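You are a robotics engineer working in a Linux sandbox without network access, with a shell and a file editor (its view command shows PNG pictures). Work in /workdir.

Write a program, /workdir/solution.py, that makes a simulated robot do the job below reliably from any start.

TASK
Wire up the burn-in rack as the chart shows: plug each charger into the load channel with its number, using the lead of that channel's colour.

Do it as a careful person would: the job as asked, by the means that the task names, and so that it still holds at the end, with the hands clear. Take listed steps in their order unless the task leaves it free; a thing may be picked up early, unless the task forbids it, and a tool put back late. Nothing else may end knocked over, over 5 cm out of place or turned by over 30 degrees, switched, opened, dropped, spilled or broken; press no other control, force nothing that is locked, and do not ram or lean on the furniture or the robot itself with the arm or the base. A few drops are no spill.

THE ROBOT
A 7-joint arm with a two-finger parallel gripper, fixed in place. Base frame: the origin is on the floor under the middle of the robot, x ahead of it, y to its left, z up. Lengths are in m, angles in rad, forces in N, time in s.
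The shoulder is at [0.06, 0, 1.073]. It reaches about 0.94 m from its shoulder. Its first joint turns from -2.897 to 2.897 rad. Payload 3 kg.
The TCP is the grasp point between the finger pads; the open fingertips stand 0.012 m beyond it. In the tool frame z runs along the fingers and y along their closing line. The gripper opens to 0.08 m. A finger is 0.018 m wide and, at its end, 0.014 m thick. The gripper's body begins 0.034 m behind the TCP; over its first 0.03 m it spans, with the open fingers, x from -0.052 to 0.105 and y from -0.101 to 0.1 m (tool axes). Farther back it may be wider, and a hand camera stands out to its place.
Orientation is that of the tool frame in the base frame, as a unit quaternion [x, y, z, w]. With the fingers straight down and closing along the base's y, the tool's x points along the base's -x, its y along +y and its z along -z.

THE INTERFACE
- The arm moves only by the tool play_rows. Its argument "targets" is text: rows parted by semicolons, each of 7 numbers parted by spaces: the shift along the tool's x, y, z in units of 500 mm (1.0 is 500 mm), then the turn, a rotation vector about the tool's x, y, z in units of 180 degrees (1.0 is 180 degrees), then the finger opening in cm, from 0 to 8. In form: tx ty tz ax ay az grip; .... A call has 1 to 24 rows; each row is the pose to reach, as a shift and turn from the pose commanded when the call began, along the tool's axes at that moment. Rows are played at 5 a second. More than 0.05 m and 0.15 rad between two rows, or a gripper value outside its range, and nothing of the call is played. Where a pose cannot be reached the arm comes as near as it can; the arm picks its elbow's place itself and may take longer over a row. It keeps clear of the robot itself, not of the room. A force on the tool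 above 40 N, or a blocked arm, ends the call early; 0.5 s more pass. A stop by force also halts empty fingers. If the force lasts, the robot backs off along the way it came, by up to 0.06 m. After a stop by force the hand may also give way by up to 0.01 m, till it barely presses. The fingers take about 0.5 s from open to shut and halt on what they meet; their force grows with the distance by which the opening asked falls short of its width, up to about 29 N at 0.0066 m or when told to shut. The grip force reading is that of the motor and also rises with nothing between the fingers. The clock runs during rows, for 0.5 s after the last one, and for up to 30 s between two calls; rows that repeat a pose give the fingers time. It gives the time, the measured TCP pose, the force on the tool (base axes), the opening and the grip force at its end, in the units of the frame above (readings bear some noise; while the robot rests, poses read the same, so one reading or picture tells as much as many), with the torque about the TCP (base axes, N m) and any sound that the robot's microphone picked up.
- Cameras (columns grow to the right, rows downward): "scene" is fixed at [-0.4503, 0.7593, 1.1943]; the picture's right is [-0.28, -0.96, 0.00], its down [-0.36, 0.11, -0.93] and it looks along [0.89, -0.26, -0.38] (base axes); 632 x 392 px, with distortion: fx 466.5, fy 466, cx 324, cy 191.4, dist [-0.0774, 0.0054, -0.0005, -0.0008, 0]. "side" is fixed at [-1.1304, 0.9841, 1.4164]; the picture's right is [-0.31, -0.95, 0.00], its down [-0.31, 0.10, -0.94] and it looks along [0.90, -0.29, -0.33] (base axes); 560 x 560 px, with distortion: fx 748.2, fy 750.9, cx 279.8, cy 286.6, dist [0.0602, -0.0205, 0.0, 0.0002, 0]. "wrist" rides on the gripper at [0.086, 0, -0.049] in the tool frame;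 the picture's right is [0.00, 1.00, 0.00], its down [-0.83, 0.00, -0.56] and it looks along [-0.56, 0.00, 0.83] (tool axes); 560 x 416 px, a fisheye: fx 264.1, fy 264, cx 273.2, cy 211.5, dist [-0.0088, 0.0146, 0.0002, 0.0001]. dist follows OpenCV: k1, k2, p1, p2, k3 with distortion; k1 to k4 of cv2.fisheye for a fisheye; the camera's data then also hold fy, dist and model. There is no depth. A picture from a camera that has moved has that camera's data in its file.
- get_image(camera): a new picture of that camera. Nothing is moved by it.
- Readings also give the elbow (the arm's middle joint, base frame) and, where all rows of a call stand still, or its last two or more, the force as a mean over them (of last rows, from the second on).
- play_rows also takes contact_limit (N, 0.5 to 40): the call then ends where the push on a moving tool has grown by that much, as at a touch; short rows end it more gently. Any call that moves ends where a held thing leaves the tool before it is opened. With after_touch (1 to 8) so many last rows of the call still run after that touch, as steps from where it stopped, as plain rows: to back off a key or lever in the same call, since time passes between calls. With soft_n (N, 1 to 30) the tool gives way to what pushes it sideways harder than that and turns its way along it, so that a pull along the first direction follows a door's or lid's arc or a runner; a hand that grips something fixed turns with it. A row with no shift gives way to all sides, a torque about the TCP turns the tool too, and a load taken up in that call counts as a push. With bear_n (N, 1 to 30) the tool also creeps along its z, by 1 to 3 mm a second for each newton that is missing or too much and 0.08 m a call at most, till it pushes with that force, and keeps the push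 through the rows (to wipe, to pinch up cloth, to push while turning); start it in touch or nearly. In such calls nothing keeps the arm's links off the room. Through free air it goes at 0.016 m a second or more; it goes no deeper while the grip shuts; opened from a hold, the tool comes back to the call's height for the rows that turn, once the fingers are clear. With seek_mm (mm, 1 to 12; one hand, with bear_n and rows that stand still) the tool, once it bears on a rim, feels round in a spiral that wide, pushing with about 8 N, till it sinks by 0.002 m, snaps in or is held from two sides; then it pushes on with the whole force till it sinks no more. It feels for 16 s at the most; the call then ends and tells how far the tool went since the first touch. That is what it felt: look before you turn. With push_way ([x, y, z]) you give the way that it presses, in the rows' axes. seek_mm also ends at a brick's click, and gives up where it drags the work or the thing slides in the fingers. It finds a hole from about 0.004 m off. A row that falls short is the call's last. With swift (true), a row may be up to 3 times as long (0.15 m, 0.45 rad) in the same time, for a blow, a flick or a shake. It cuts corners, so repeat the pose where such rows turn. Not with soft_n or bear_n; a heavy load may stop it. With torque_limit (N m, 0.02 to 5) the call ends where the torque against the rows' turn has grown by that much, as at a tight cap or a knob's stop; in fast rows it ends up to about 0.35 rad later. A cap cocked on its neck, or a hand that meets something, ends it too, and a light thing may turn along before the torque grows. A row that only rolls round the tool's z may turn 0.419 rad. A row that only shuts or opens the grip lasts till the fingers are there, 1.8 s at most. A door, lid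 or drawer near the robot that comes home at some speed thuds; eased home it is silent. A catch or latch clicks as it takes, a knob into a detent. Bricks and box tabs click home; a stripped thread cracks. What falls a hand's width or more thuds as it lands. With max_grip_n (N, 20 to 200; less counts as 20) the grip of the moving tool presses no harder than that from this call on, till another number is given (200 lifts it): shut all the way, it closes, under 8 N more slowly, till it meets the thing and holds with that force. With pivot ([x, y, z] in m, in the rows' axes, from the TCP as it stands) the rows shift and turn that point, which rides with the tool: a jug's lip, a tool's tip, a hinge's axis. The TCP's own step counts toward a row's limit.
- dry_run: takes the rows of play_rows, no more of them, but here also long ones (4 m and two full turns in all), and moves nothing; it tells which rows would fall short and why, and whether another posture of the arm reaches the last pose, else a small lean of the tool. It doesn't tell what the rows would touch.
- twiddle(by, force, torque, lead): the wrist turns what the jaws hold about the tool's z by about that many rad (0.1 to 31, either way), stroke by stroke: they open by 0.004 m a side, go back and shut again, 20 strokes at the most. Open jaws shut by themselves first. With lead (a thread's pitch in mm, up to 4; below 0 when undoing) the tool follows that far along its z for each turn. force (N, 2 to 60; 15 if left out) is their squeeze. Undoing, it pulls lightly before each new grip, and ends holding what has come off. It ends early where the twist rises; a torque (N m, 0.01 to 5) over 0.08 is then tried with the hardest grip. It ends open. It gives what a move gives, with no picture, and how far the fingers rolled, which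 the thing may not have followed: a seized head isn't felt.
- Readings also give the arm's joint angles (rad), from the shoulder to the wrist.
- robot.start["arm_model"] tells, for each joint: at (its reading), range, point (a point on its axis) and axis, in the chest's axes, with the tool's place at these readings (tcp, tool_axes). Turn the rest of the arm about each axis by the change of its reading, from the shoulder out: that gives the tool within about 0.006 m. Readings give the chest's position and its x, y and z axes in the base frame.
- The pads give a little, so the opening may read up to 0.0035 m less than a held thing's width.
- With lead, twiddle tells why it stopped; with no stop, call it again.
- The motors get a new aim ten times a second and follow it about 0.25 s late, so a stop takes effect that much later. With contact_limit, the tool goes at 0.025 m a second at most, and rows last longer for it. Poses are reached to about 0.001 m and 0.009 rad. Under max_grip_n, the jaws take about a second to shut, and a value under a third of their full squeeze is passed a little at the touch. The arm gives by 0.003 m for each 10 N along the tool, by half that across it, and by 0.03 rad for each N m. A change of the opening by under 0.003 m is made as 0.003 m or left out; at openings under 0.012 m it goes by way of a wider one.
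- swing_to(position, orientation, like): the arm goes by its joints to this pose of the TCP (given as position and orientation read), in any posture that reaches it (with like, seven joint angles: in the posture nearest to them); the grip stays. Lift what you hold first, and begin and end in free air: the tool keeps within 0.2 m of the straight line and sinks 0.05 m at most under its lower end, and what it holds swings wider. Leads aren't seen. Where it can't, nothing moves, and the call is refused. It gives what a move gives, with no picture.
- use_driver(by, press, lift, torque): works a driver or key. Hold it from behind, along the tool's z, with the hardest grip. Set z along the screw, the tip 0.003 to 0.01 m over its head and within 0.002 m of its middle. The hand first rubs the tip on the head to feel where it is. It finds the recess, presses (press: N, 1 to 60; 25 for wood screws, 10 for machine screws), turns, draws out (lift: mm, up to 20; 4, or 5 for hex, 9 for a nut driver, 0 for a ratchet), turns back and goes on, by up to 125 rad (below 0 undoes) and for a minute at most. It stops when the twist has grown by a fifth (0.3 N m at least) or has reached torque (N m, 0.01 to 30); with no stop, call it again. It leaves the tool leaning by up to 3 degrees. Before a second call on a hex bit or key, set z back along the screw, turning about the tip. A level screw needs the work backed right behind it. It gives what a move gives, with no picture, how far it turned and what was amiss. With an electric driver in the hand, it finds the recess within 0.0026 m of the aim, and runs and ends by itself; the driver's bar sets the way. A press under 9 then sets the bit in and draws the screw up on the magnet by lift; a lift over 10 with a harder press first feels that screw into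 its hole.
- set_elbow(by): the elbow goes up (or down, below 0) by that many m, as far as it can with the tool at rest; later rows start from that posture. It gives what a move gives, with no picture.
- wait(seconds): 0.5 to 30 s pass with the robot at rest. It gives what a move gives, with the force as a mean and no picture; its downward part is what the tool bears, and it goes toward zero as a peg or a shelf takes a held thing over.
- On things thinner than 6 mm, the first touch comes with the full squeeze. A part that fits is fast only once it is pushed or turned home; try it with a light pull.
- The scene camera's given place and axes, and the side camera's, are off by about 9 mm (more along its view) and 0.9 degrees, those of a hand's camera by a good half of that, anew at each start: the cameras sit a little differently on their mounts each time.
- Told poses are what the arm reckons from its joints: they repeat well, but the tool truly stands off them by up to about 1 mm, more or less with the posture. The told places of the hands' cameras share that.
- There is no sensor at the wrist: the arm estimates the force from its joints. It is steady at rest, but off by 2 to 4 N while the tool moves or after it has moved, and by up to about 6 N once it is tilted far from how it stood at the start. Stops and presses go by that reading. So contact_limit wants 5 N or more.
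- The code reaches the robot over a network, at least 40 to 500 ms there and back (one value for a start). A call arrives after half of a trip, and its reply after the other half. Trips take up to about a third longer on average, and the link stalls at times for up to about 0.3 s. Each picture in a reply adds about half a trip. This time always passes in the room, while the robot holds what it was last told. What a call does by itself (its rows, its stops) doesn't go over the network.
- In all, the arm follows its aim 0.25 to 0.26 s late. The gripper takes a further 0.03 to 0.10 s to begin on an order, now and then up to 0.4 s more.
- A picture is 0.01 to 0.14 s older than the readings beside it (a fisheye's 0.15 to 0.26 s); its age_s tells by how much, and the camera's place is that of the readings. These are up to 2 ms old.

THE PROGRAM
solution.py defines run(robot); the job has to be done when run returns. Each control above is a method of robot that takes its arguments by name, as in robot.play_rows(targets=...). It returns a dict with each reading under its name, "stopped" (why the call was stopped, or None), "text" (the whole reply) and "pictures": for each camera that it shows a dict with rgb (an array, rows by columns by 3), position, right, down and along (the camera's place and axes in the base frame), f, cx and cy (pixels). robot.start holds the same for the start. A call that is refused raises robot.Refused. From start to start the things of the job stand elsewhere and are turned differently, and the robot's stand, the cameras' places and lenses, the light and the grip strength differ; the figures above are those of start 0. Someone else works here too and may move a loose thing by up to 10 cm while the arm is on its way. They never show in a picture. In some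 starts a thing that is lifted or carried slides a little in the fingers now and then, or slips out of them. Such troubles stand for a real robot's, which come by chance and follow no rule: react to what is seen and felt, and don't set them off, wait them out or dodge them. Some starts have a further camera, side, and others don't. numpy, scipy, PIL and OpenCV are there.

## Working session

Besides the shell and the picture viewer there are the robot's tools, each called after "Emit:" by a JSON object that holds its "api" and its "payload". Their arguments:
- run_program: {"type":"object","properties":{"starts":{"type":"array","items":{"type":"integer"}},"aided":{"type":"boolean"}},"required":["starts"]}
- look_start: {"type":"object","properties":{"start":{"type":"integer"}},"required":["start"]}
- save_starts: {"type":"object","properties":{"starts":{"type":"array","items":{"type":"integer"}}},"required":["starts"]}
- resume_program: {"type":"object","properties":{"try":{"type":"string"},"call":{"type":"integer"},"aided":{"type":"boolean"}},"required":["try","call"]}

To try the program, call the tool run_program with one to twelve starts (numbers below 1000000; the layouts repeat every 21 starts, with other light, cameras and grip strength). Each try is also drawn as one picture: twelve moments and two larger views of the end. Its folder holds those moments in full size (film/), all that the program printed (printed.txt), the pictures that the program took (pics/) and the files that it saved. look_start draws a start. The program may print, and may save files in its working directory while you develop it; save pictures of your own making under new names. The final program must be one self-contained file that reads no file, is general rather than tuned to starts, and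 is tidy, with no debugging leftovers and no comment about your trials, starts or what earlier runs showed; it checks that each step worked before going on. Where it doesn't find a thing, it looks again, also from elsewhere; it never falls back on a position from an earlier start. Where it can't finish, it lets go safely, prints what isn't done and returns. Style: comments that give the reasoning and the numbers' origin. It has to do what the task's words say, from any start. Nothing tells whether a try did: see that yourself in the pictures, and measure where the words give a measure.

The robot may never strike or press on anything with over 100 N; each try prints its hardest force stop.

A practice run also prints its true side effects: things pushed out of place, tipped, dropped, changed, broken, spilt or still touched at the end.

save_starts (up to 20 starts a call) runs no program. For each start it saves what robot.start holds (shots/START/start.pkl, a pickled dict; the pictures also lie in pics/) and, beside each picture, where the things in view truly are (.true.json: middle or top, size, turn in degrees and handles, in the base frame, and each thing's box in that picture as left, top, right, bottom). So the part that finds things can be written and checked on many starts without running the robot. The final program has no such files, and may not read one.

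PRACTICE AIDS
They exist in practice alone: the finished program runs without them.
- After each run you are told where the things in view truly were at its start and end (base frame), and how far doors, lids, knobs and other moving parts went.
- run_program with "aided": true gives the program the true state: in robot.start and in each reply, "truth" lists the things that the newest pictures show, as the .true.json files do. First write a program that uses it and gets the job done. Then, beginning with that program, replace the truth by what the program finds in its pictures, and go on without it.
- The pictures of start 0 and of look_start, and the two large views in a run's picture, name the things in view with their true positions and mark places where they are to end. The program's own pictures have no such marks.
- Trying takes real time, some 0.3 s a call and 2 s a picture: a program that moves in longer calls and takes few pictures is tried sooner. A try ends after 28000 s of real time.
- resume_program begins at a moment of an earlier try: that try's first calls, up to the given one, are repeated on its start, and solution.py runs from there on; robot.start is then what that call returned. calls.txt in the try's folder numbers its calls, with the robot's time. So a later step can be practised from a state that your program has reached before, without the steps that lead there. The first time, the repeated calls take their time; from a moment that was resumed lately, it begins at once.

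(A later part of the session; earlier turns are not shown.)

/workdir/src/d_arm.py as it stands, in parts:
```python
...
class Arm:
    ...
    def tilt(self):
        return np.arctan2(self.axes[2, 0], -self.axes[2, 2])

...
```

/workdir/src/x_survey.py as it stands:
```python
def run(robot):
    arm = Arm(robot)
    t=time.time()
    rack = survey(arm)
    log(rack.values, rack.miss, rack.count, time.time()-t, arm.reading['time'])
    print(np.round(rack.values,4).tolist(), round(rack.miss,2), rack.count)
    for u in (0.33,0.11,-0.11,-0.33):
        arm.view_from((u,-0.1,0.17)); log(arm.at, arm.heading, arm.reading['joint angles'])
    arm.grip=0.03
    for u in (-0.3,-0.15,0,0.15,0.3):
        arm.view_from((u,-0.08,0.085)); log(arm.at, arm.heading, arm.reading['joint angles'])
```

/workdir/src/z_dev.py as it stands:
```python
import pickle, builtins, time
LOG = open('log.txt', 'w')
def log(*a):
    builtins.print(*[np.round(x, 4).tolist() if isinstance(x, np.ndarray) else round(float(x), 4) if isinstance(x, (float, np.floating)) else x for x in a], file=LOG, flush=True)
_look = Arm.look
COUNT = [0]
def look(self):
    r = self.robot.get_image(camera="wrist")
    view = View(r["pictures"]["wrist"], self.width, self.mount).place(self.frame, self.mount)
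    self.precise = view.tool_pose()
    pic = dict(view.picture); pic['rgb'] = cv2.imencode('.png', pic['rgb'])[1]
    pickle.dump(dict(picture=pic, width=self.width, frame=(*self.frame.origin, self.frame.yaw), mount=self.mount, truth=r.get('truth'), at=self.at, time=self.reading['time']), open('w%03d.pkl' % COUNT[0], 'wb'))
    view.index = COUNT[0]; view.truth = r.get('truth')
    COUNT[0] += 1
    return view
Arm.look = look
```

Emit:
{"api": "run_program", "payload": {"starts": [0,1,18,20], "aided": true}}

```text
start 0: the program crashed; ended at 10 s after 7 calls; force stops 0; side effects: none; picture: runs/011_start0/film.png
truly, at the start (base frame, m): red lead middle [0.182, 0.518, 0.742]; red flat plug middle [0.25, 0.582, 0.745], turned -59.0 degrees; red barrel plug middle [0.271, 0.548, 0.745], turned -59.0 degrees; yellow lead middle [0.147, 0.742, 0.742]; yellow flat plug middle [0.154, 0.835, 0.745], turned -17.0 degrees; yellow barrel plug middle [0.192, 0.824, 0.745], turned -17.0 degrees; green lead middle [0.352, 0.425, 0.742]; green flat plug middle [0.401, 0.505, 0.745], turned -44.0 degrees; green barrel plug middle [0.43, 0.477, 0.745], turned -44.0 degrees; blue lead middle [0.124, 0.698, 0.744]; blue flat plug middle [0.214, 0.735, 0.745], turned -77.0 degrees; blue barrel plug middle [0.207, 0.71, 0.745], turned -62.0 degrees; orange lead middle [0.516, 0.226, 0.742]; orange flat plug middle [0.511, 0.32, 0.745], turned -10.0 degrees; orange barrel plug middle [0.551, 0.313, 0.745], turned -10.0 degrees; white lead middle [0.297, 0.492, 0.742]
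truly, at the end (base frame, m): red lead middle [0.182, 0.518, 0.742]; red flat plug middle [0.25, 0.582, 0.745], turned -59.0 degrees; red barrel plug middle [0.271, 0.548, 0.745], turned -59.0 degrees; yellow lead middle [0.147, 0.742, 0.742]; yellow flat plug middle [0.154, 0.835, 0.745], turned -17.0 degrees; yellow barrel plug middle [0.192, 0.824, 0.745], turned -17.0 degrees; green lead middle [0.352, 0.425, 0.742]; green flat plug middle [0.401, 0.505, 0.745], turned -44.0 degrees; green barrel plug middle [0.43, 0.477, 0.745], turned -44.0 degrees; blue lead middle [0.124, 0.698, 0.744]; blue flat plug middle [0.214, 0.735, 0.745], turned -77.0 degrees; blue barrel plug middle [0.207, 0.71, 0.745], turned -62.0 degrees; orange lead middle [0.516, 0.226, 0.742]; orange flat plug middle [0.511, 0.32, 0.745], turned -10.0 degrees; orange barrel plug middle [0.551, 0.313, 0.745], turned -10.0 degrees; white lead middle [0.297, 0.492, 0.742]
Traceback (most recent call last):
  File "solution.py", line 495, in run
    rack = survey(arm)
  File "solution.py", line 468, in survey
    views = [arm.view_from(*station) for station in SURVEY]
             ~~~~~~~~~~~~~^^^^^^^^^^
  File "solution.py", line 423, in view_from
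    self.move((at, heading, tilt), hold=2)
    ~~~~~~~~~^^^^^^^^^^^^^^^^^^^^^^^^^^^^^
  File "solution.py", line 401, in move
    return all(self.play(poses[i:i + 24], **options) for i in range(0, len(poses), 24))
  File "solution.py", line 401, in <genexpr>
    return all(self.play(poses[i:i + 24], **options) for i in range(0, len(poses), 24))
               ~~~~~~~~~^^^^^^^^^^^^^^^^^^^^^^^^^^^^
  File "solution.py", line 385, in play
    self.reading = self.robot.play_rows(targets=";".join(" ".join("%.5f" % v for v in row) for row in rows),
                   ~~~~~~~~~~~~~~~~~~~~^^^^^^^^^^^^^^^^^^^^^^^^^^^^^^^^^^^^^^^^^^^^^^^^^^^^^^^^^^^^^^^^^^^^^
Refused: row 1 steps farther than a row can; nothing moved

start 1: the program crashed; ended at 9 s after 7 calls; force stops 0; side effects: none; picture: runs/011_start1/film.png
truly, at the start (base frame, m): red lead middle [0.575, 0.299, 0.742]; red flat plug middle [0.664, 0.33, 0.745], turned -83.0 degrees; red barrel plug middle [0.669, 0.29, 0.745], turned -83.0 degrees; yellow lead middle [0.655, 0.534, 0.742]; yellow flat plug middle [0.748, 0.548, 0.745], turned -94.0 degrees; yellow barrel plug middle [0.745, 0.508, 0.745], turned -94.0 degrees; green lead middle [0.569, 0.115, 0.744]; green flat plug middle [0.652, 0.155, 0.745], turned -76.0 degrees; green barrel plug middle [0.662, 0.122, 0.746], turned -74.0 degrees; blue lead middle [0.531, 0.438, 0.742]; blue flat plug middle [0.624, 0.445, 0.745], turned -98.0 degrees; blue barrel plug middle [0.618, 0.406, 0.745], turned -98.0 degrees; orange lead middle [0.59, -0.044, 0.742]; orange flat plug middle [0.677, -0.011, 0.745], turned -81.0 degrees; orange barrel plug middle [0.683, -0.05, 0.745], turned -81.0 degrees; white lead middle [0.592, 0.238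, 0.742]
truly, at the end (base frame, m): red lead middle [0.575, 0.299, 0.742]; red flat plug middle [0.664, 0.33, 0.745], turned -83.0 degrees; red barrel plug middle [0.669, 0.29, 0.745], turned -83.0 degrees; yellow lead middle [0.655, 0.534, 0.742]; yellow flat plug middle [0.748, 0.548, 0.745], turned -94.0 degrees; yellow barrel plug middle [0.745, 0.508, 0.745], turned -94.0 degrees; green lead middle [0.569, 0.115, 0.744]; green flat plug middle [0.652, 0.155, 0.745], turned -76.0 degrees; green barrel plug middle [0.662, 0.122, 0.746], turned -74.0 degrees; blue lead middle [0.531, 0.438, 0.742]; blue flat plug middle [0.624, 0.445, 0.745], turned -98.0 degrees; blue barrel plug middle [0.618, 0.406, 0.745], turned -98.0 degrees; orange lead middle [0.59, -0.044, 0.742]; orange flat plug middle [0.677, -0.011, 0.745], turned -81.0 degrees; orange barrel plug middle [0.683, -0.05, 0.745], turned -81.0 degrees; white lead middle [0.592, 0.238, 0.742]
Traceback (most recent call last):
  File "solution.py", line 495, in run
    rack = survey(arm)
  File "solution.py", line 468, in survey
    views = [arm.view_from(*station) for station in SURVEY]
             ~~~~~~~~~~~~~^^^^^^^^^^
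  File "solution.py", line 423, in view_from
    self.move((at, heading, tilt), hold=2)
    ~~~~~~~~~^^^^^^^^^^^^^^^^^^^^^^^^^^^^^
  File "solution.py", line 401, in move
    return all(self.play(poses[i:i + 24], **options) for i in range(0, len(poses), 24))
  File "solution.py", line 401, in <genexpr>
    return all(self.play(poses[i:i + 24], **options) for i in range(0, len(poses), 24))
               ~~~~~~~~~^^^^^^^^^^^^^^^^^^^^^^^^^^^^
  File "solution.py", line 385, in play
    self.reading = self.robot.play_rows(targets=";".join(" ".join("%.5f" % v for v in row) for row in rows),
                   ~~~~~~~~~~~~~~~~~~~~^^^^^^^^^^^^^^^^^^^^^^^^^^^^^^^^^^^^^^^^^^^^^^^^^^^^^^^^^^^^^^^^^^^^^
Refused: row 1 steps farther than a row can; nothing moved

start 18: the program crashed; ended at 8 s after 7 calls; force stops 0; side effects: none; picture: runs/011_start18/film.png
truly, at the start (base frame, m): red lead middle [0.378, 0.219, 0.744]; red flat plug middle [0.455, 0.276, 0.745], turned -63.0 degrees; red barrel plug middle [0.466, 0.236, 0.745], turned -63.0 degrees; yellow lead middle [0.357, 0.525, 0.742]; yellow flat plug middle [0.425, 0.589, 0.745], turned -59.0 degrees; yellow barrel plug middle [0.445, 0.555, 0.745], turned -59.0 degrees; green lead middle [0.574, 0.144, 0.742]; green flat plug middle [0.622, 0.224, 0.745], turned -43.0 degrees; green barrel plug middle [0.651, 0.197, 0.745], turned -43.0 degrees; blue lead middle [0.374, 0.243, 0.743]; blue flat plug middle [0.388, 0.333, 0.745], turned -26.0 degrees; blue barrel plug middle [0.427, 0.321, 0.745], turned -20.0 degrees; orange lead middle [0.675, -0.039, 0.742]; orange flat plug middle [0.711, 0.048, 0.745], turned -35.0 degrees; orange barrel plug middle [0.744, 0.025, 0.745], turned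 -35.0 degrees; white lead middle [0.514, 0.202, 0.742]
truly, at the end (base frame, m): red lead middle [0.378, 0.219, 0.744]; red flat plug middle [0.455, 0.276, 0.745], turned -63.0 degrees; red barrel plug middle [0.466, 0.236, 0.745], turned -63.0 degrees; yellow lead middle [0.357, 0.525, 0.742]; yellow flat plug middle [0.425, 0.589, 0.745], turned -59.0 degrees; yellow barrel plug middle [0.445, 0.555, 0.745], turned -59.0 degrees; green lead middle [0.574, 0.144, 0.742]; green flat plug middle [0.622, 0.224, 0.745], turned -43.0 degrees; green barrel plug middle [0.651, 0.197, 0.745], turned -43.0 degrees; blue lead middle [0.374, 0.243, 0.743]; blue flat plug middle [0.388, 0.333, 0.745], turned -26.0 degrees; blue barrel plug middle [0.427, 0.321, 0.745], turned -20.0 degrees; orange lead middle [0.675, -0.039, 0.742]; orange flat plug middle [0.711, 0.048, 0.745], turned -35.0 degrees; orange barrel plug middle [0.744, 0.025, 0.745], turned -35.0 degrees; white lead middle [0.514, 0.202, 0.742]
Traceback (most recent call last):
  File "solution.py", line 495, in run
    rack = survey(arm)
  File "solution.py", line 468, in survey
    views = [arm.view_from(*station) for station in SURVEY]
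             ~~~~~~~~~~~~~^^^^^^^^^^
  File "solution.py", line 423, in view_from
    self.move((at, heading, tilt), hold=2)
    ~~~~~~~~~^^^^^^^^^^^^^^^^^^^^^^^^^^^^^
  File "solution.py", line 401, in move
    return all(self.play(poses[i:i + 24], **options) for i in range(0, len(poses), 24))
  File "solution.py", line 401, in <genexpr>
    return all(self.play(poses[i:i + 24], **options) for i in range(0, len(poses), 24))
               ~~~~~~~~~^^^^^^^^^^^^^^^^^^^^^^^^^^^^
  File "solution.py", line 385, in play
    self.reading = self.robot.play_rows(targets=";".join(" ".join("%.5f" % v for v in row) for row in rows),
                   ~~~~~~~~~~~~~~~~~~~~^^^^^^^^^^^^^^^^^^^^^^^^^^^^^^^^^^^^^^^^^^^^^^^^^^^^^^^^^^^^^^^^^^^^^
Refused: row 1 steps farther than a row can; nothing moved

start 20: the program crashed; ended at 11 s after 9 calls; force stops 0; side effects: none; picture: runs/011_start20/film.png
truly, at the start (base frame, m): red lead middle [0.606, -0.107, 0.742]; red flat plug middle [0.696, -0.133, 0.745], turned -119.0 degrees; red barrel plug middle [0.677, -0.168, 0.745], turned -119.0 degrees; yellow lead middle [0.832, -0.041, 0.742]; yellow flat plug middle [0.925, -0.034, 0.745], turned -98.0 degrees; yellow barrel plug middle [0.92, -0.073, 0.745], turned -98.0 degrees; green lead middle [0.521, -0.239, 0.742]; green flat plug middle [0.6, -0.29, 0.745], turned -135.0 degrees; green barrel plug middle [0.572, -0.318, 0.745], turned -135.0 degrees; blue lead middle [0.677, -0.055, 0.742]; blue flat plug middle [0.767, -0.078, 0.745], turned -117.0 degrees; blue barrel plug middle [0.749, -0.114, 0.745], turned -117.0 degrees; orange lead middle [0.365, -0.325, 0.742]; orange flat plug middle [0.419, -0.402, 0.745], turned -157.0 degrees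; orange barrel plug middle [0.382, -0.417, 0.745], turned -157.0 degrees; white lead middle [0.577, -0.202, 0.742]
truly, at the end (base frame, m): red lead middle [0.606, -0.107, 0.742]; red flat plug middle [0.696, -0.133, 0.745], turned -119.0 degrees; red barrel plug middle [0.677, -0.168, 0.745], turned -119.0 degrees; yellow lead middle [0.832, -0.041, 0.742]; yellow flat plug middle [0.925, -0.034, 0.745], turned -98.0 degrees; yellow barrel plug middle [0.92, -0.073, 0.745], turned -98.0 degrees; green lead middle [0.521, -0.239, 0.742]; green flat plug middle [0.6, -0.29, 0.745], turned -135.0 degrees; green barrel plug middle [0.572, -0.318, 0.745], turned -135.0 degrees; blue lead middle [0.677, -0.055, 0.742]; blue flat plug middle [0.767, -0.078, 0.745], turned -117.0 degrees; blue barrel plug middle [0.749, -0.114, 0.745], turned -117.0 degrees; orange lead middle [0.365, -0.325, 0.742]; orange flat plug middle [0.419, -0.402, 0.745], turned -157.0 degrees; orange barrel plug middle [0.382, -0.417, 0.745], turned -157.0 degrees; white lead middle [0.577, -0.202, 0.742]
Traceback (most recent call last):
  File "solution.py", line 495, in run
    rack = survey(arm)
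  File "solution.py", line 468, in survey
    views = [arm.view_from(*station) for station in SURVEY]
             ~~~~~~~~~~~~~^^^^^^^^^^
  File "solution.py", line 423, in view_from
    self.move((at, heading, tilt), hold=2)
    ~~~~~~~~~^^^^^^^^^^^^^^^^^^^^^^^^^^^^^
  File "solution.py", line 401, in move
    return all(self.play(poses[i:i + 24], **options) for i in range(0, len(poses), 24))
  File "solution.py", line 401, in <genexpr>
    return all(self.play(poses[i:i + 24], **options) for i in range(0, len(poses), 24))
               ~~~~~~~~~^^^^^^^^^^^^^^^^^^^^^^^^^^^^
  File "solution.py", line 385, in play
    self.reading = self.robot.play_rows(targets=";".join(" ".join("%.5f" % v for v in row) for row in rows),
                   ~~~~~~~~~~~~~~~~~~~~^^^^^^^^^^^^^^^^^^^^^^^^^^^^^^^^^^^^^^^^^^^^^^^^^^^^^^^^^^^^^^^^^^^^^
Refused: row 1 steps farther than a row can; nothing moved
```

```bash
cd /workdir; ls runs; cat runs/01[1-4]*/log.txt
```

```text
003_start0
004_start0
005_start0
006_start0
007_start0
008_start0
009_start0
010_start0
011_start0
011_start1
011_start18
011_start20
```

```bash
cd /workdir && sed -i 's/np.arctan2(self.axes\[2, 0\], -self.axes\[2, 2\])/np.arctan2(-self.axes[2, 0], -self.axes[2, 2])/' src/d_arm.py && cat src/a_head.py src/b_view.py src/d_arm.py src/e_survey.py src/z_dev.py src/x_survey.py > solution.py
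```

```text
(no output)
```

Emit:
{"api": "run_program", "payload": {"starts": [0,1,18,20], "aided": true}}

```text
start 0: the program ran to its end; ended at 55 s after 36 calls; force stops 0; side effects: none; picture: runs/012_start0/film.png
truly, at the start (base frame, m): red lead middle [0.182, 0.518, 0.742]; red flat plug middle [0.25, 0.582, 0.745], turned -59.0 degrees; red barrel plug middle [0.271, 0.548, 0.745], turned -59.0 degrees; yellow lead middle [0.147, 0.742, 0.742]; yellow flat plug middle [0.154, 0.835, 0.745], turned -17.0 degrees; yellow barrel plug middle [0.192, 0.824, 0.745], turned -17.0 degrees; green lead middle [0.352, 0.425, 0.742]; green flat plug middle [0.401, 0.505, 0.745], turned -44.0 degrees; green barrel plug middle [0.43, 0.477, 0.745], turned -44.0 degrees; blue lead middle [0.124, 0.698, 0.744]; blue flat plug middle [0.214, 0.735, 0.745], turned -77.0 degrees; blue barrel plug middle [0.207, 0.71, 0.745], turned -62.0 degrees; orange lead middle [0.516, 0.226, 0.742]; orange flat plug middle [0.511, 0.32, 0.745], turned -10.0 degrees; orange barrel plug middle [0.551, 0.313, 0.745], turned -10.0 degrees; white lead middle [0.297, 0.492, 0.742]
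truly, at the end (base frame, m): red lead middle [0.182, 0.518, 0.742]; red flat plug middle [0.25, 0.582, 0.745], turned -59.0 degrees; red barrel plug middle [0.271, 0.548, 0.745], turned -59.0 degrees; yellow lead middle [0.147, 0.742, 0.742]; yellow flat plug middle [0.154, 0.835, 0.745], turned -17.0 degrees; yellow barrel plug middle [0.192, 0.824, 0.745], turned -17.0 degrees; green lead middle [0.352, 0.425, 0.742]; green flat plug middle [0.401, 0.505, 0.745], turned -44.0 degrees; green barrel plug middle [0.43, 0.477, 0.745], turned -44.0 degrees; blue lead middle [0.124, 0.698, 0.744]; blue flat plug middle [0.214, 0.735, 0.745], turned -77.0 degrees; blue barrel plug middle [0.207, 0.71, 0.745], turned -62.0 degrees; orange lead middle [0.516, 0.226, 0.742]; orange flat plug middle [0.511, 0.32, 0.745], turned -10.0 degrees; orange barrel plug middle [0.551, 0.313, 0.745], turned -10.0 degrees; white lead middle [0.297, 0.492, 0.742]
[-0.0008, 0.0001, 0.0033, -0.0019, 0.0014, 0.0017, 0.4243, 0.5534, 0.7396, 0.7858, -0.0058, 0.1048, 0.0006, 1.5706] 0.23 225

start 1: the program ran to its end; ended at 44 s after 36 calls; force stops 0; side effects: none; picture: runs/012_start1/film.png
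truly, at the start (base frame, m): red lead middle [0.575, 0.299, 0.742]; red flat plug middle [0.664, 0.33, 0.745], turned -83.0 degrees; red barrel plug middle [0.669, 0.29, 0.745], turned -83.0 degrees; yellow lead middle [0.655, 0.534, 0.742]; yellow flat plug middle [0.748, 0.548, 0.745], turned -94.0 degrees; yellow barrel plug middle [0.745, 0.508, 0.745], turned -94.0 degrees; green lead middle [0.569, 0.115, 0.744]; green flat plug middle [0.652, 0.155, 0.745], turned -76.0 degrees; green barrel plug middle [0.662, 0.122, 0.746], turned -74.0 degrees; blue lead middle [0.531, 0.438, 0.742]; blue flat plug middle [0.624, 0.445, 0.745], turned -98.0 degrees; blue barrel plug middle [0.618, 0.406, 0.745], turned -98.0 degrees; orange lead middle [0.59, -0.044, 0.742]; orange flat plug middle [0.677, -0.011, 0.745], turned -81.0 degrees; orange barrel plug middle [0.683, -0.05, 0.745], turned -81.0 degrees; white lead middle [0.592, 0.238, 0.742]
truly, at the end (base frame, m): red lead middle [0.575, 0.299, 0.742]; red flat plug middle [0.664, 0.33, 0.745], turned -83.0 degrees; red barrel plug middle [0.669, 0.29, 0.745], turned -83.0 degrees; yellow lead middle [0.655, 0.534, 0.742]; yellow flat plug middle [0.748, 0.548, 0.745], turned -94.0 degrees; yellow barrel plug middle [0.745, 0.508, 0.745], turned -94.0 degrees; green lead middle [0.569, 0.115, 0.744]; green flat plug middle [0.652, 0.155, 0.745], turned -76.0 degrees; green barrel plug middle [0.662, 0.122, 0.746], turned -74.0 degrees; blue lead middle [0.531, 0.438, 0.742]; blue flat plug middle [0.624, 0.445, 0.745], turned -98.0 degrees; blue barrel plug middle [0.618, 0.406, 0.745], turned -98.0 degrees; orange lead middle [0.59, -0.044, 0.742]; orange flat plug middle [0.677, -0.011, 0.745],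 turned -81.0 degrees; orange barrel plug middle [0.683, -0.05, 0.745], turned -81.0 degrees; white lead middle [0.592, 0.238, 0.742]
[0.0005, -0.0068, -0.0075, -0.0015, 0.0091, -0.0053, 0.7299, 0.2007, 0.7413, 0.0037, 0.0122, 0.1041, 0.0006, 1.5648] 0.2 220

start 18: the program ran to its end; ended at 42 s after 36 calls; force stops 0; side effects: none; picture: runs/012_start18/film.png
truly, at the start (base frame, m): red lead middle [0.378, 0.219, 0.744]; red flat plug middle [0.455, 0.276, 0.745], turned -63.0 degrees; red barrel plug middle [0.466, 0.236, 0.745], turned -63.0 degrees; yellow lead middle [0.357, 0.525, 0.742]; yellow flat plug middle [0.425, 0.589, 0.745], turned -59.0 degrees; yellow barrel plug middle [0.445, 0.555, 0.745], turned -59.0 degrees; green lead middle [0.574, 0.144, 0.742]; green flat plug middle [0.622, 0.224, 0.745], turned -43.0 degrees; green barrel plug middle [0.651, 0.197, 0.745], turned -43.0 degrees; blue lead middle [0.374, 0.243, 0.743]; blue flat plug middle [0.388, 0.333, 0.745], turned -26.0 degrees; blue barrel plug middle [0.427, 0.321, 0.745], turned -20.0 degrees; orange lead middle [0.675, -0.039, 0.742]; orange flat plug middle [0.711, 0.048, 0.745], turned -35.0 degrees; orange barrel plug middle [0.744, 0.025, 0.745], turned -35.0 degrees; white lead middle [0.514, 0.202, 0.742]
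truly, at the end (base frame, m): red lead middle [0.378, 0.219, 0.744]; red flat plug middle [0.455, 0.276, 0.745], turned -63.0 degrees; red barrel plug middle [0.466, 0.236, 0.745], turned -63.0 degrees; yellow lead middle [0.357, 0.525, 0.742]; yellow flat plug middle [0.425, 0.589, 0.745], turned -59.0 degrees; yellow barrel plug middle [0.445, 0.555, 0.745], turned -59.0 degrees; green lead middle [0.574, 0.144, 0.742]; green flat plug middle [0.622, 0.224, 0.745], turned -43.0 degrees; green barrel plug middle [0.651, 0.197, 0.745], turned -43.0 degrees; blue lead middle [0.374, 0.243, 0.743]; blue flat plug middle [0.388, 0.333, 0.745], turned -26.0 degrees; blue barrel plug middle [0.427, 0.321, 0.745], turned -20.0 degrees; orange lead middle [0.675, -0.039, 0.742]; orange flat plug middle [0.711, 0.048, 0.745], turned -35.0 degrees; orange barrel plug middle [0.744, 0.025, 0.745], turned -35.0 degrees; white lead middle [0.514, 0.202, 0.742]
[-0.0018, -0.003, -0.0059, 0.0014, 0.0053, -0.0076, 0.6358, 0.2684, 0.7398, 0.7848, 0.0001, 0.0936, 0.0002, 1.5703] 0.23 263

start 20: the program ran to its end; ended at 47 s after 38 calls; force stops 0; side effects: none; picture: runs/012_start20/film.png
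truly, at the start (base frame, m): red lead middle [0.606, -0.107, 0.742]; red flat plug middle [0.696, -0.133, 0.745], turned -119.0 degrees; red barrel plug middle [0.677, -0.168, 0.745], turned -119.0 degrees; yellow lead middle [0.832, -0.041, 0.742]; yellow flat plug middle [0.925, -0.034, 0.745], turned -98.0 degrees; yellow barrel plug middle [0.92, -0.073, 0.745], turned -98.0 degrees; green lead middle [0.521, -0.239, 0.742]; green flat plug middle [0.6, -0.29, 0.745], turned -135.0 degrees; green barrel plug middle [0.572, -0.318, 0.745], turned -135.0 degrees; blue lead middle [0.677, -0.055, 0.742]; blue flat plug middle [0.767, -0.078, 0.745], turned -117.0 degrees; blue barrel plug middle [0.749, -0.114, 0.745], turned -117.0 degrees; orange lead middle [0.365, -0.325, 0.742]; orange flat plug middle [0.419, -0.402, 0.745], turned -157.0 degrees; orange barrel plug middle [0.382, -0.417, 0.745], turned -157.0 degrees; white lead middle [0.577, -0.202, 0.742]
truly, at the end (base frame, m): red lead middle [0.606, -0.107, 0.742]; red flat plug middle [0.696, -0.133, 0.745], turned -119.0 degrees; red barrel plug middle [0.677, -0.168, 0.745], turned -119.0 degrees; yellow lead middle [0.832, -0.041, 0.742]; yellow flat plug middle [0.925, -0.034, 0.745], turned -98.0 degrees; yellow barrel plug middle [0.92, -0.073, 0.745], turned -98.0 degrees; green lead middle [0.521, -0.239, 0.742]; green flat plug middle [0.6, -0.29, 0.745], turned -135.0 degrees; green barrel plug middle [0.572, -0.318, 0.745], turned -135.0 degrees; blue lead middle [0.677, -0.055, 0.742]; blue flat plug middle [0.767, -0.078, 0.745], turned -117.0 degrees; blue barrel plug middle [0.749, -0.114, 0.745], turned -117.0 degrees; orange lead middle [0.365, -0.325, 0.742]; orange flat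 plug middle [0.419, -0.402, 0.745], turned -157.0 degrees; orange barrel plug middle [0.382, -0.417, 0.745], turned -157.0 degrees; white lead middle [0.577, -0.202, 0.742]
[0.0011, 0.0017, -0.0033, -0.0148, -0.0022, -0.0045, 0.6586, -0.3178, 0.7408, -0.7833, 0.0001, 0.0935, 0.0006, 1.5704] 0.22 243
```

```bash
cd /workdir; cat runs/012*/log.txt
```

```text
[-0.0008, 0.0001, 0.0033, -0.0019, 0.0014, 0.0017, 0.4243, 0.5534, 0.7396, 0.7858, -0.0058, 0.1048, 0.0006, 1.5706] 0.2318 225 19.7324 28.6
[0.3296, -0.1003, 0.1709] -0.0009 [0.065, 0.34, 0.387, 2.089, -0.192, 0.745, -0.211]
[0.1101, -0.0991, 0.1698] -0.0012 [0.325, 0.274, 0.506, 2.21, -0.206, 0.703, 0.188]
[-0.1102, -0.1004, 0.1704] -0.0015 [0.665, 0.419, 0.56, 2.023, -0.312, 0.777, 0.628]
[-0.3296, -0.0999, 0.1691] -0.0 [1.075, 0.778, 0.545, 1.452, -0.438, 1.035, 0.932]
[-0.2997, -0.0803, 0.0853] 0.0006 [1.059, 0.892, 0.482, 1.471, -0.482, 0.899, 0.906]
[-0.1501, -0.0802, 0.0852] 0.0012 [0.766, 0.689, 0.513, 1.855, -0.487, 0.728, 0.768]
[-0.0005, -0.0796, 0.0836] 0.0016 [0.51, 0.565, 0.499, 2.065, -0.457, 0.621, 0.538]
[0.1502, -0.0806, 0.0854] -0.0011 [0.265, 0.515, 0.473, 2.136, -0.419, 0.574, 0.257]
[0.3001, -0.0805, 0.085] 0.0015 [0.072, 0.56, 0.426, 2.04, -0.393, 0.621, -0.023]
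[0.0005, -0.0068, -0.0075, -0.0015, 0.0091, -0.0053, 0.7299, 0.2007, 0.7413, 0.0037, 0.0122, 0.1041, 0.0006, 1.5648] 0.2043 220 17.8831 24.0
[0.3301, -0.0997, 0.1704] -0.0028 [0.091, 0.337, -0.321, 2.08, 0.152, 0.745, -0.326]
[0.1099, -0.1002, 0.1705] 0.0026 [0.349, 0.305, -0.195, 2.114, 0.093, 0.73, 0.087]
[-0.1101, -0.0998, 0.169] 0.0003 [0.578, 0.487, -0.086, 1.82, 0.049, 0.834, 0.466]
[-0.3227, -0.1071, 0.1701] -0.0026 [0.764, 0.885, -0.023, 1.131, 0.024, 1.124, 0.738]
[-0.3004, -0.0796, 0.0857] -0.0021 [0.721, 1.04, -0.026, 1.073, 0.023, 1.03, 0.695]
[-0.1499, -0.0798, 0.0849] -0.0018 [0.597, 0.731, -0.07, 1.646, 0.075, 0.764, 0.489]
[0.0002, -0.0792, 0.0852] 0.0063 [0.415, 0.578, -0.089, 1.93, 0.087, 0.637, 0.26]
[0.1499, -0.081, 0.085] -0.0001 [0.213, 0.506, -0.124, 2.061, 0.099, 0.578, 0.017]
[0.3003, -0.08, 0.0849] -0.0 [-0.023, 0.525, -0.145, 2.03, 0.133, 0.595, -0.26]
[-0.0018, -0.003, -0.0059, 0.0014, 0.0053, -0.0076, 0.6358, 0.2684, 0.7398, 0.7848, 0.0001, 0.0936, 0.0002, 1.5703] 0.2307 263 17.6281 22.5
[0.3303, -0.0993, 0.1699] -0.0022 [-0.131, 0.773, 0.113, 1.339, -0.093, 1.031, -0.785]
[0.1104, -0.1008, 0.1698] 0.0027 [0.021, 0.353, 0.187, 2.046, -0.096, 0.752, -0.524]
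[-0.1105, -0.0999, 0.1698] 0.0003 [0.241, 0.143, 0.33, 2.365, -0.084, 0.641, -0.152]
[-0.3303, -0.0999, 0.1707] -0.0004 [0.503, 0.157, 0.501, 2.358, -0.127, 0.649, 0.316]
[-0.3002, -0.0798, 0.085] -0.0007 [0.531, 0.398, 0.382, 2.306, -0.312, 0.482, 0.379]
[-0.1497, -0.0804, 0.085] -0.0006 [0.286, 0.386, 0.34, 2.316, -0.271, 0.471, 0.059]
[-0.0, -0.0794, 0.0854] -0.0005 [0.091, 0.461, 0.284, 2.169, -0.251, 0.543, -0.223]
[0.15, -0.0805, 0.0855] -0.0001 [-0.065, 0.616, 0.241, 1.887, -0.23, 0.663, -0.469]
[0.2999, -0.0793, 0.0848] 0.0005 [-0.162, 0.885, 0.211, 1.389, -0.204, 0.887, -0.682]
[0.0011, 0.0017, -0.0033, -0.0148, -0.0022, -0.0045, 0.6586, -0.3178, 0.7408, -0.7833, 0.0001, 0.0935, 0.0006, 1.5704] 0.2222 243 20.0902 26.2
[0.3298, -0.1004, 0.1698] 0.0005 [-0.764, 0.281, -0.26, 2.155, 0.106, 0.726, -0.311]
[0.11, -0.0991, 0.1698] -0.004 [-0.483, 0.251, -0.143, 2.196, 0.054, 0.696, 0.124]
[-0.1104, -0.1, 0.1701] -0.0042 [-0.234, 0.431, -0.042, 1.909, 0.023, 0.799, 0.501]
[-0.3296, -0.101, 0.1691] 0.0023 [-0.019, 0.848, 0.003, 1.199, -0.003, 1.091, 0.766]
[-0.2996, -0.0799, 0.0859] 0.003 [-0.061, 0.958, -0.005, 1.223, 0.005, 0.963, 0.714]
[-0.1503, -0.081, 0.0849] 0.0015 [-0.246, 0.679, 0.012, 1.742, -0.005, 0.726, 0.55]
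[-0.0003, -0.0799, 0.0847] -0.0012 [-0.428, 0.527, -0.021, 2.021, 0.021, 0.592, 0.323]
[0.1503, -0.0801, 0.085] -0.0012 [-0.637, 0.459, -0.061, 2.143, 0.056, 0.539, 0.045]
[0.2999, -0.0804, 0.0859] -0.0014 [-0.855, 0.475, -0.103, 2.117, 0.093, 0.553, -0.241]
```

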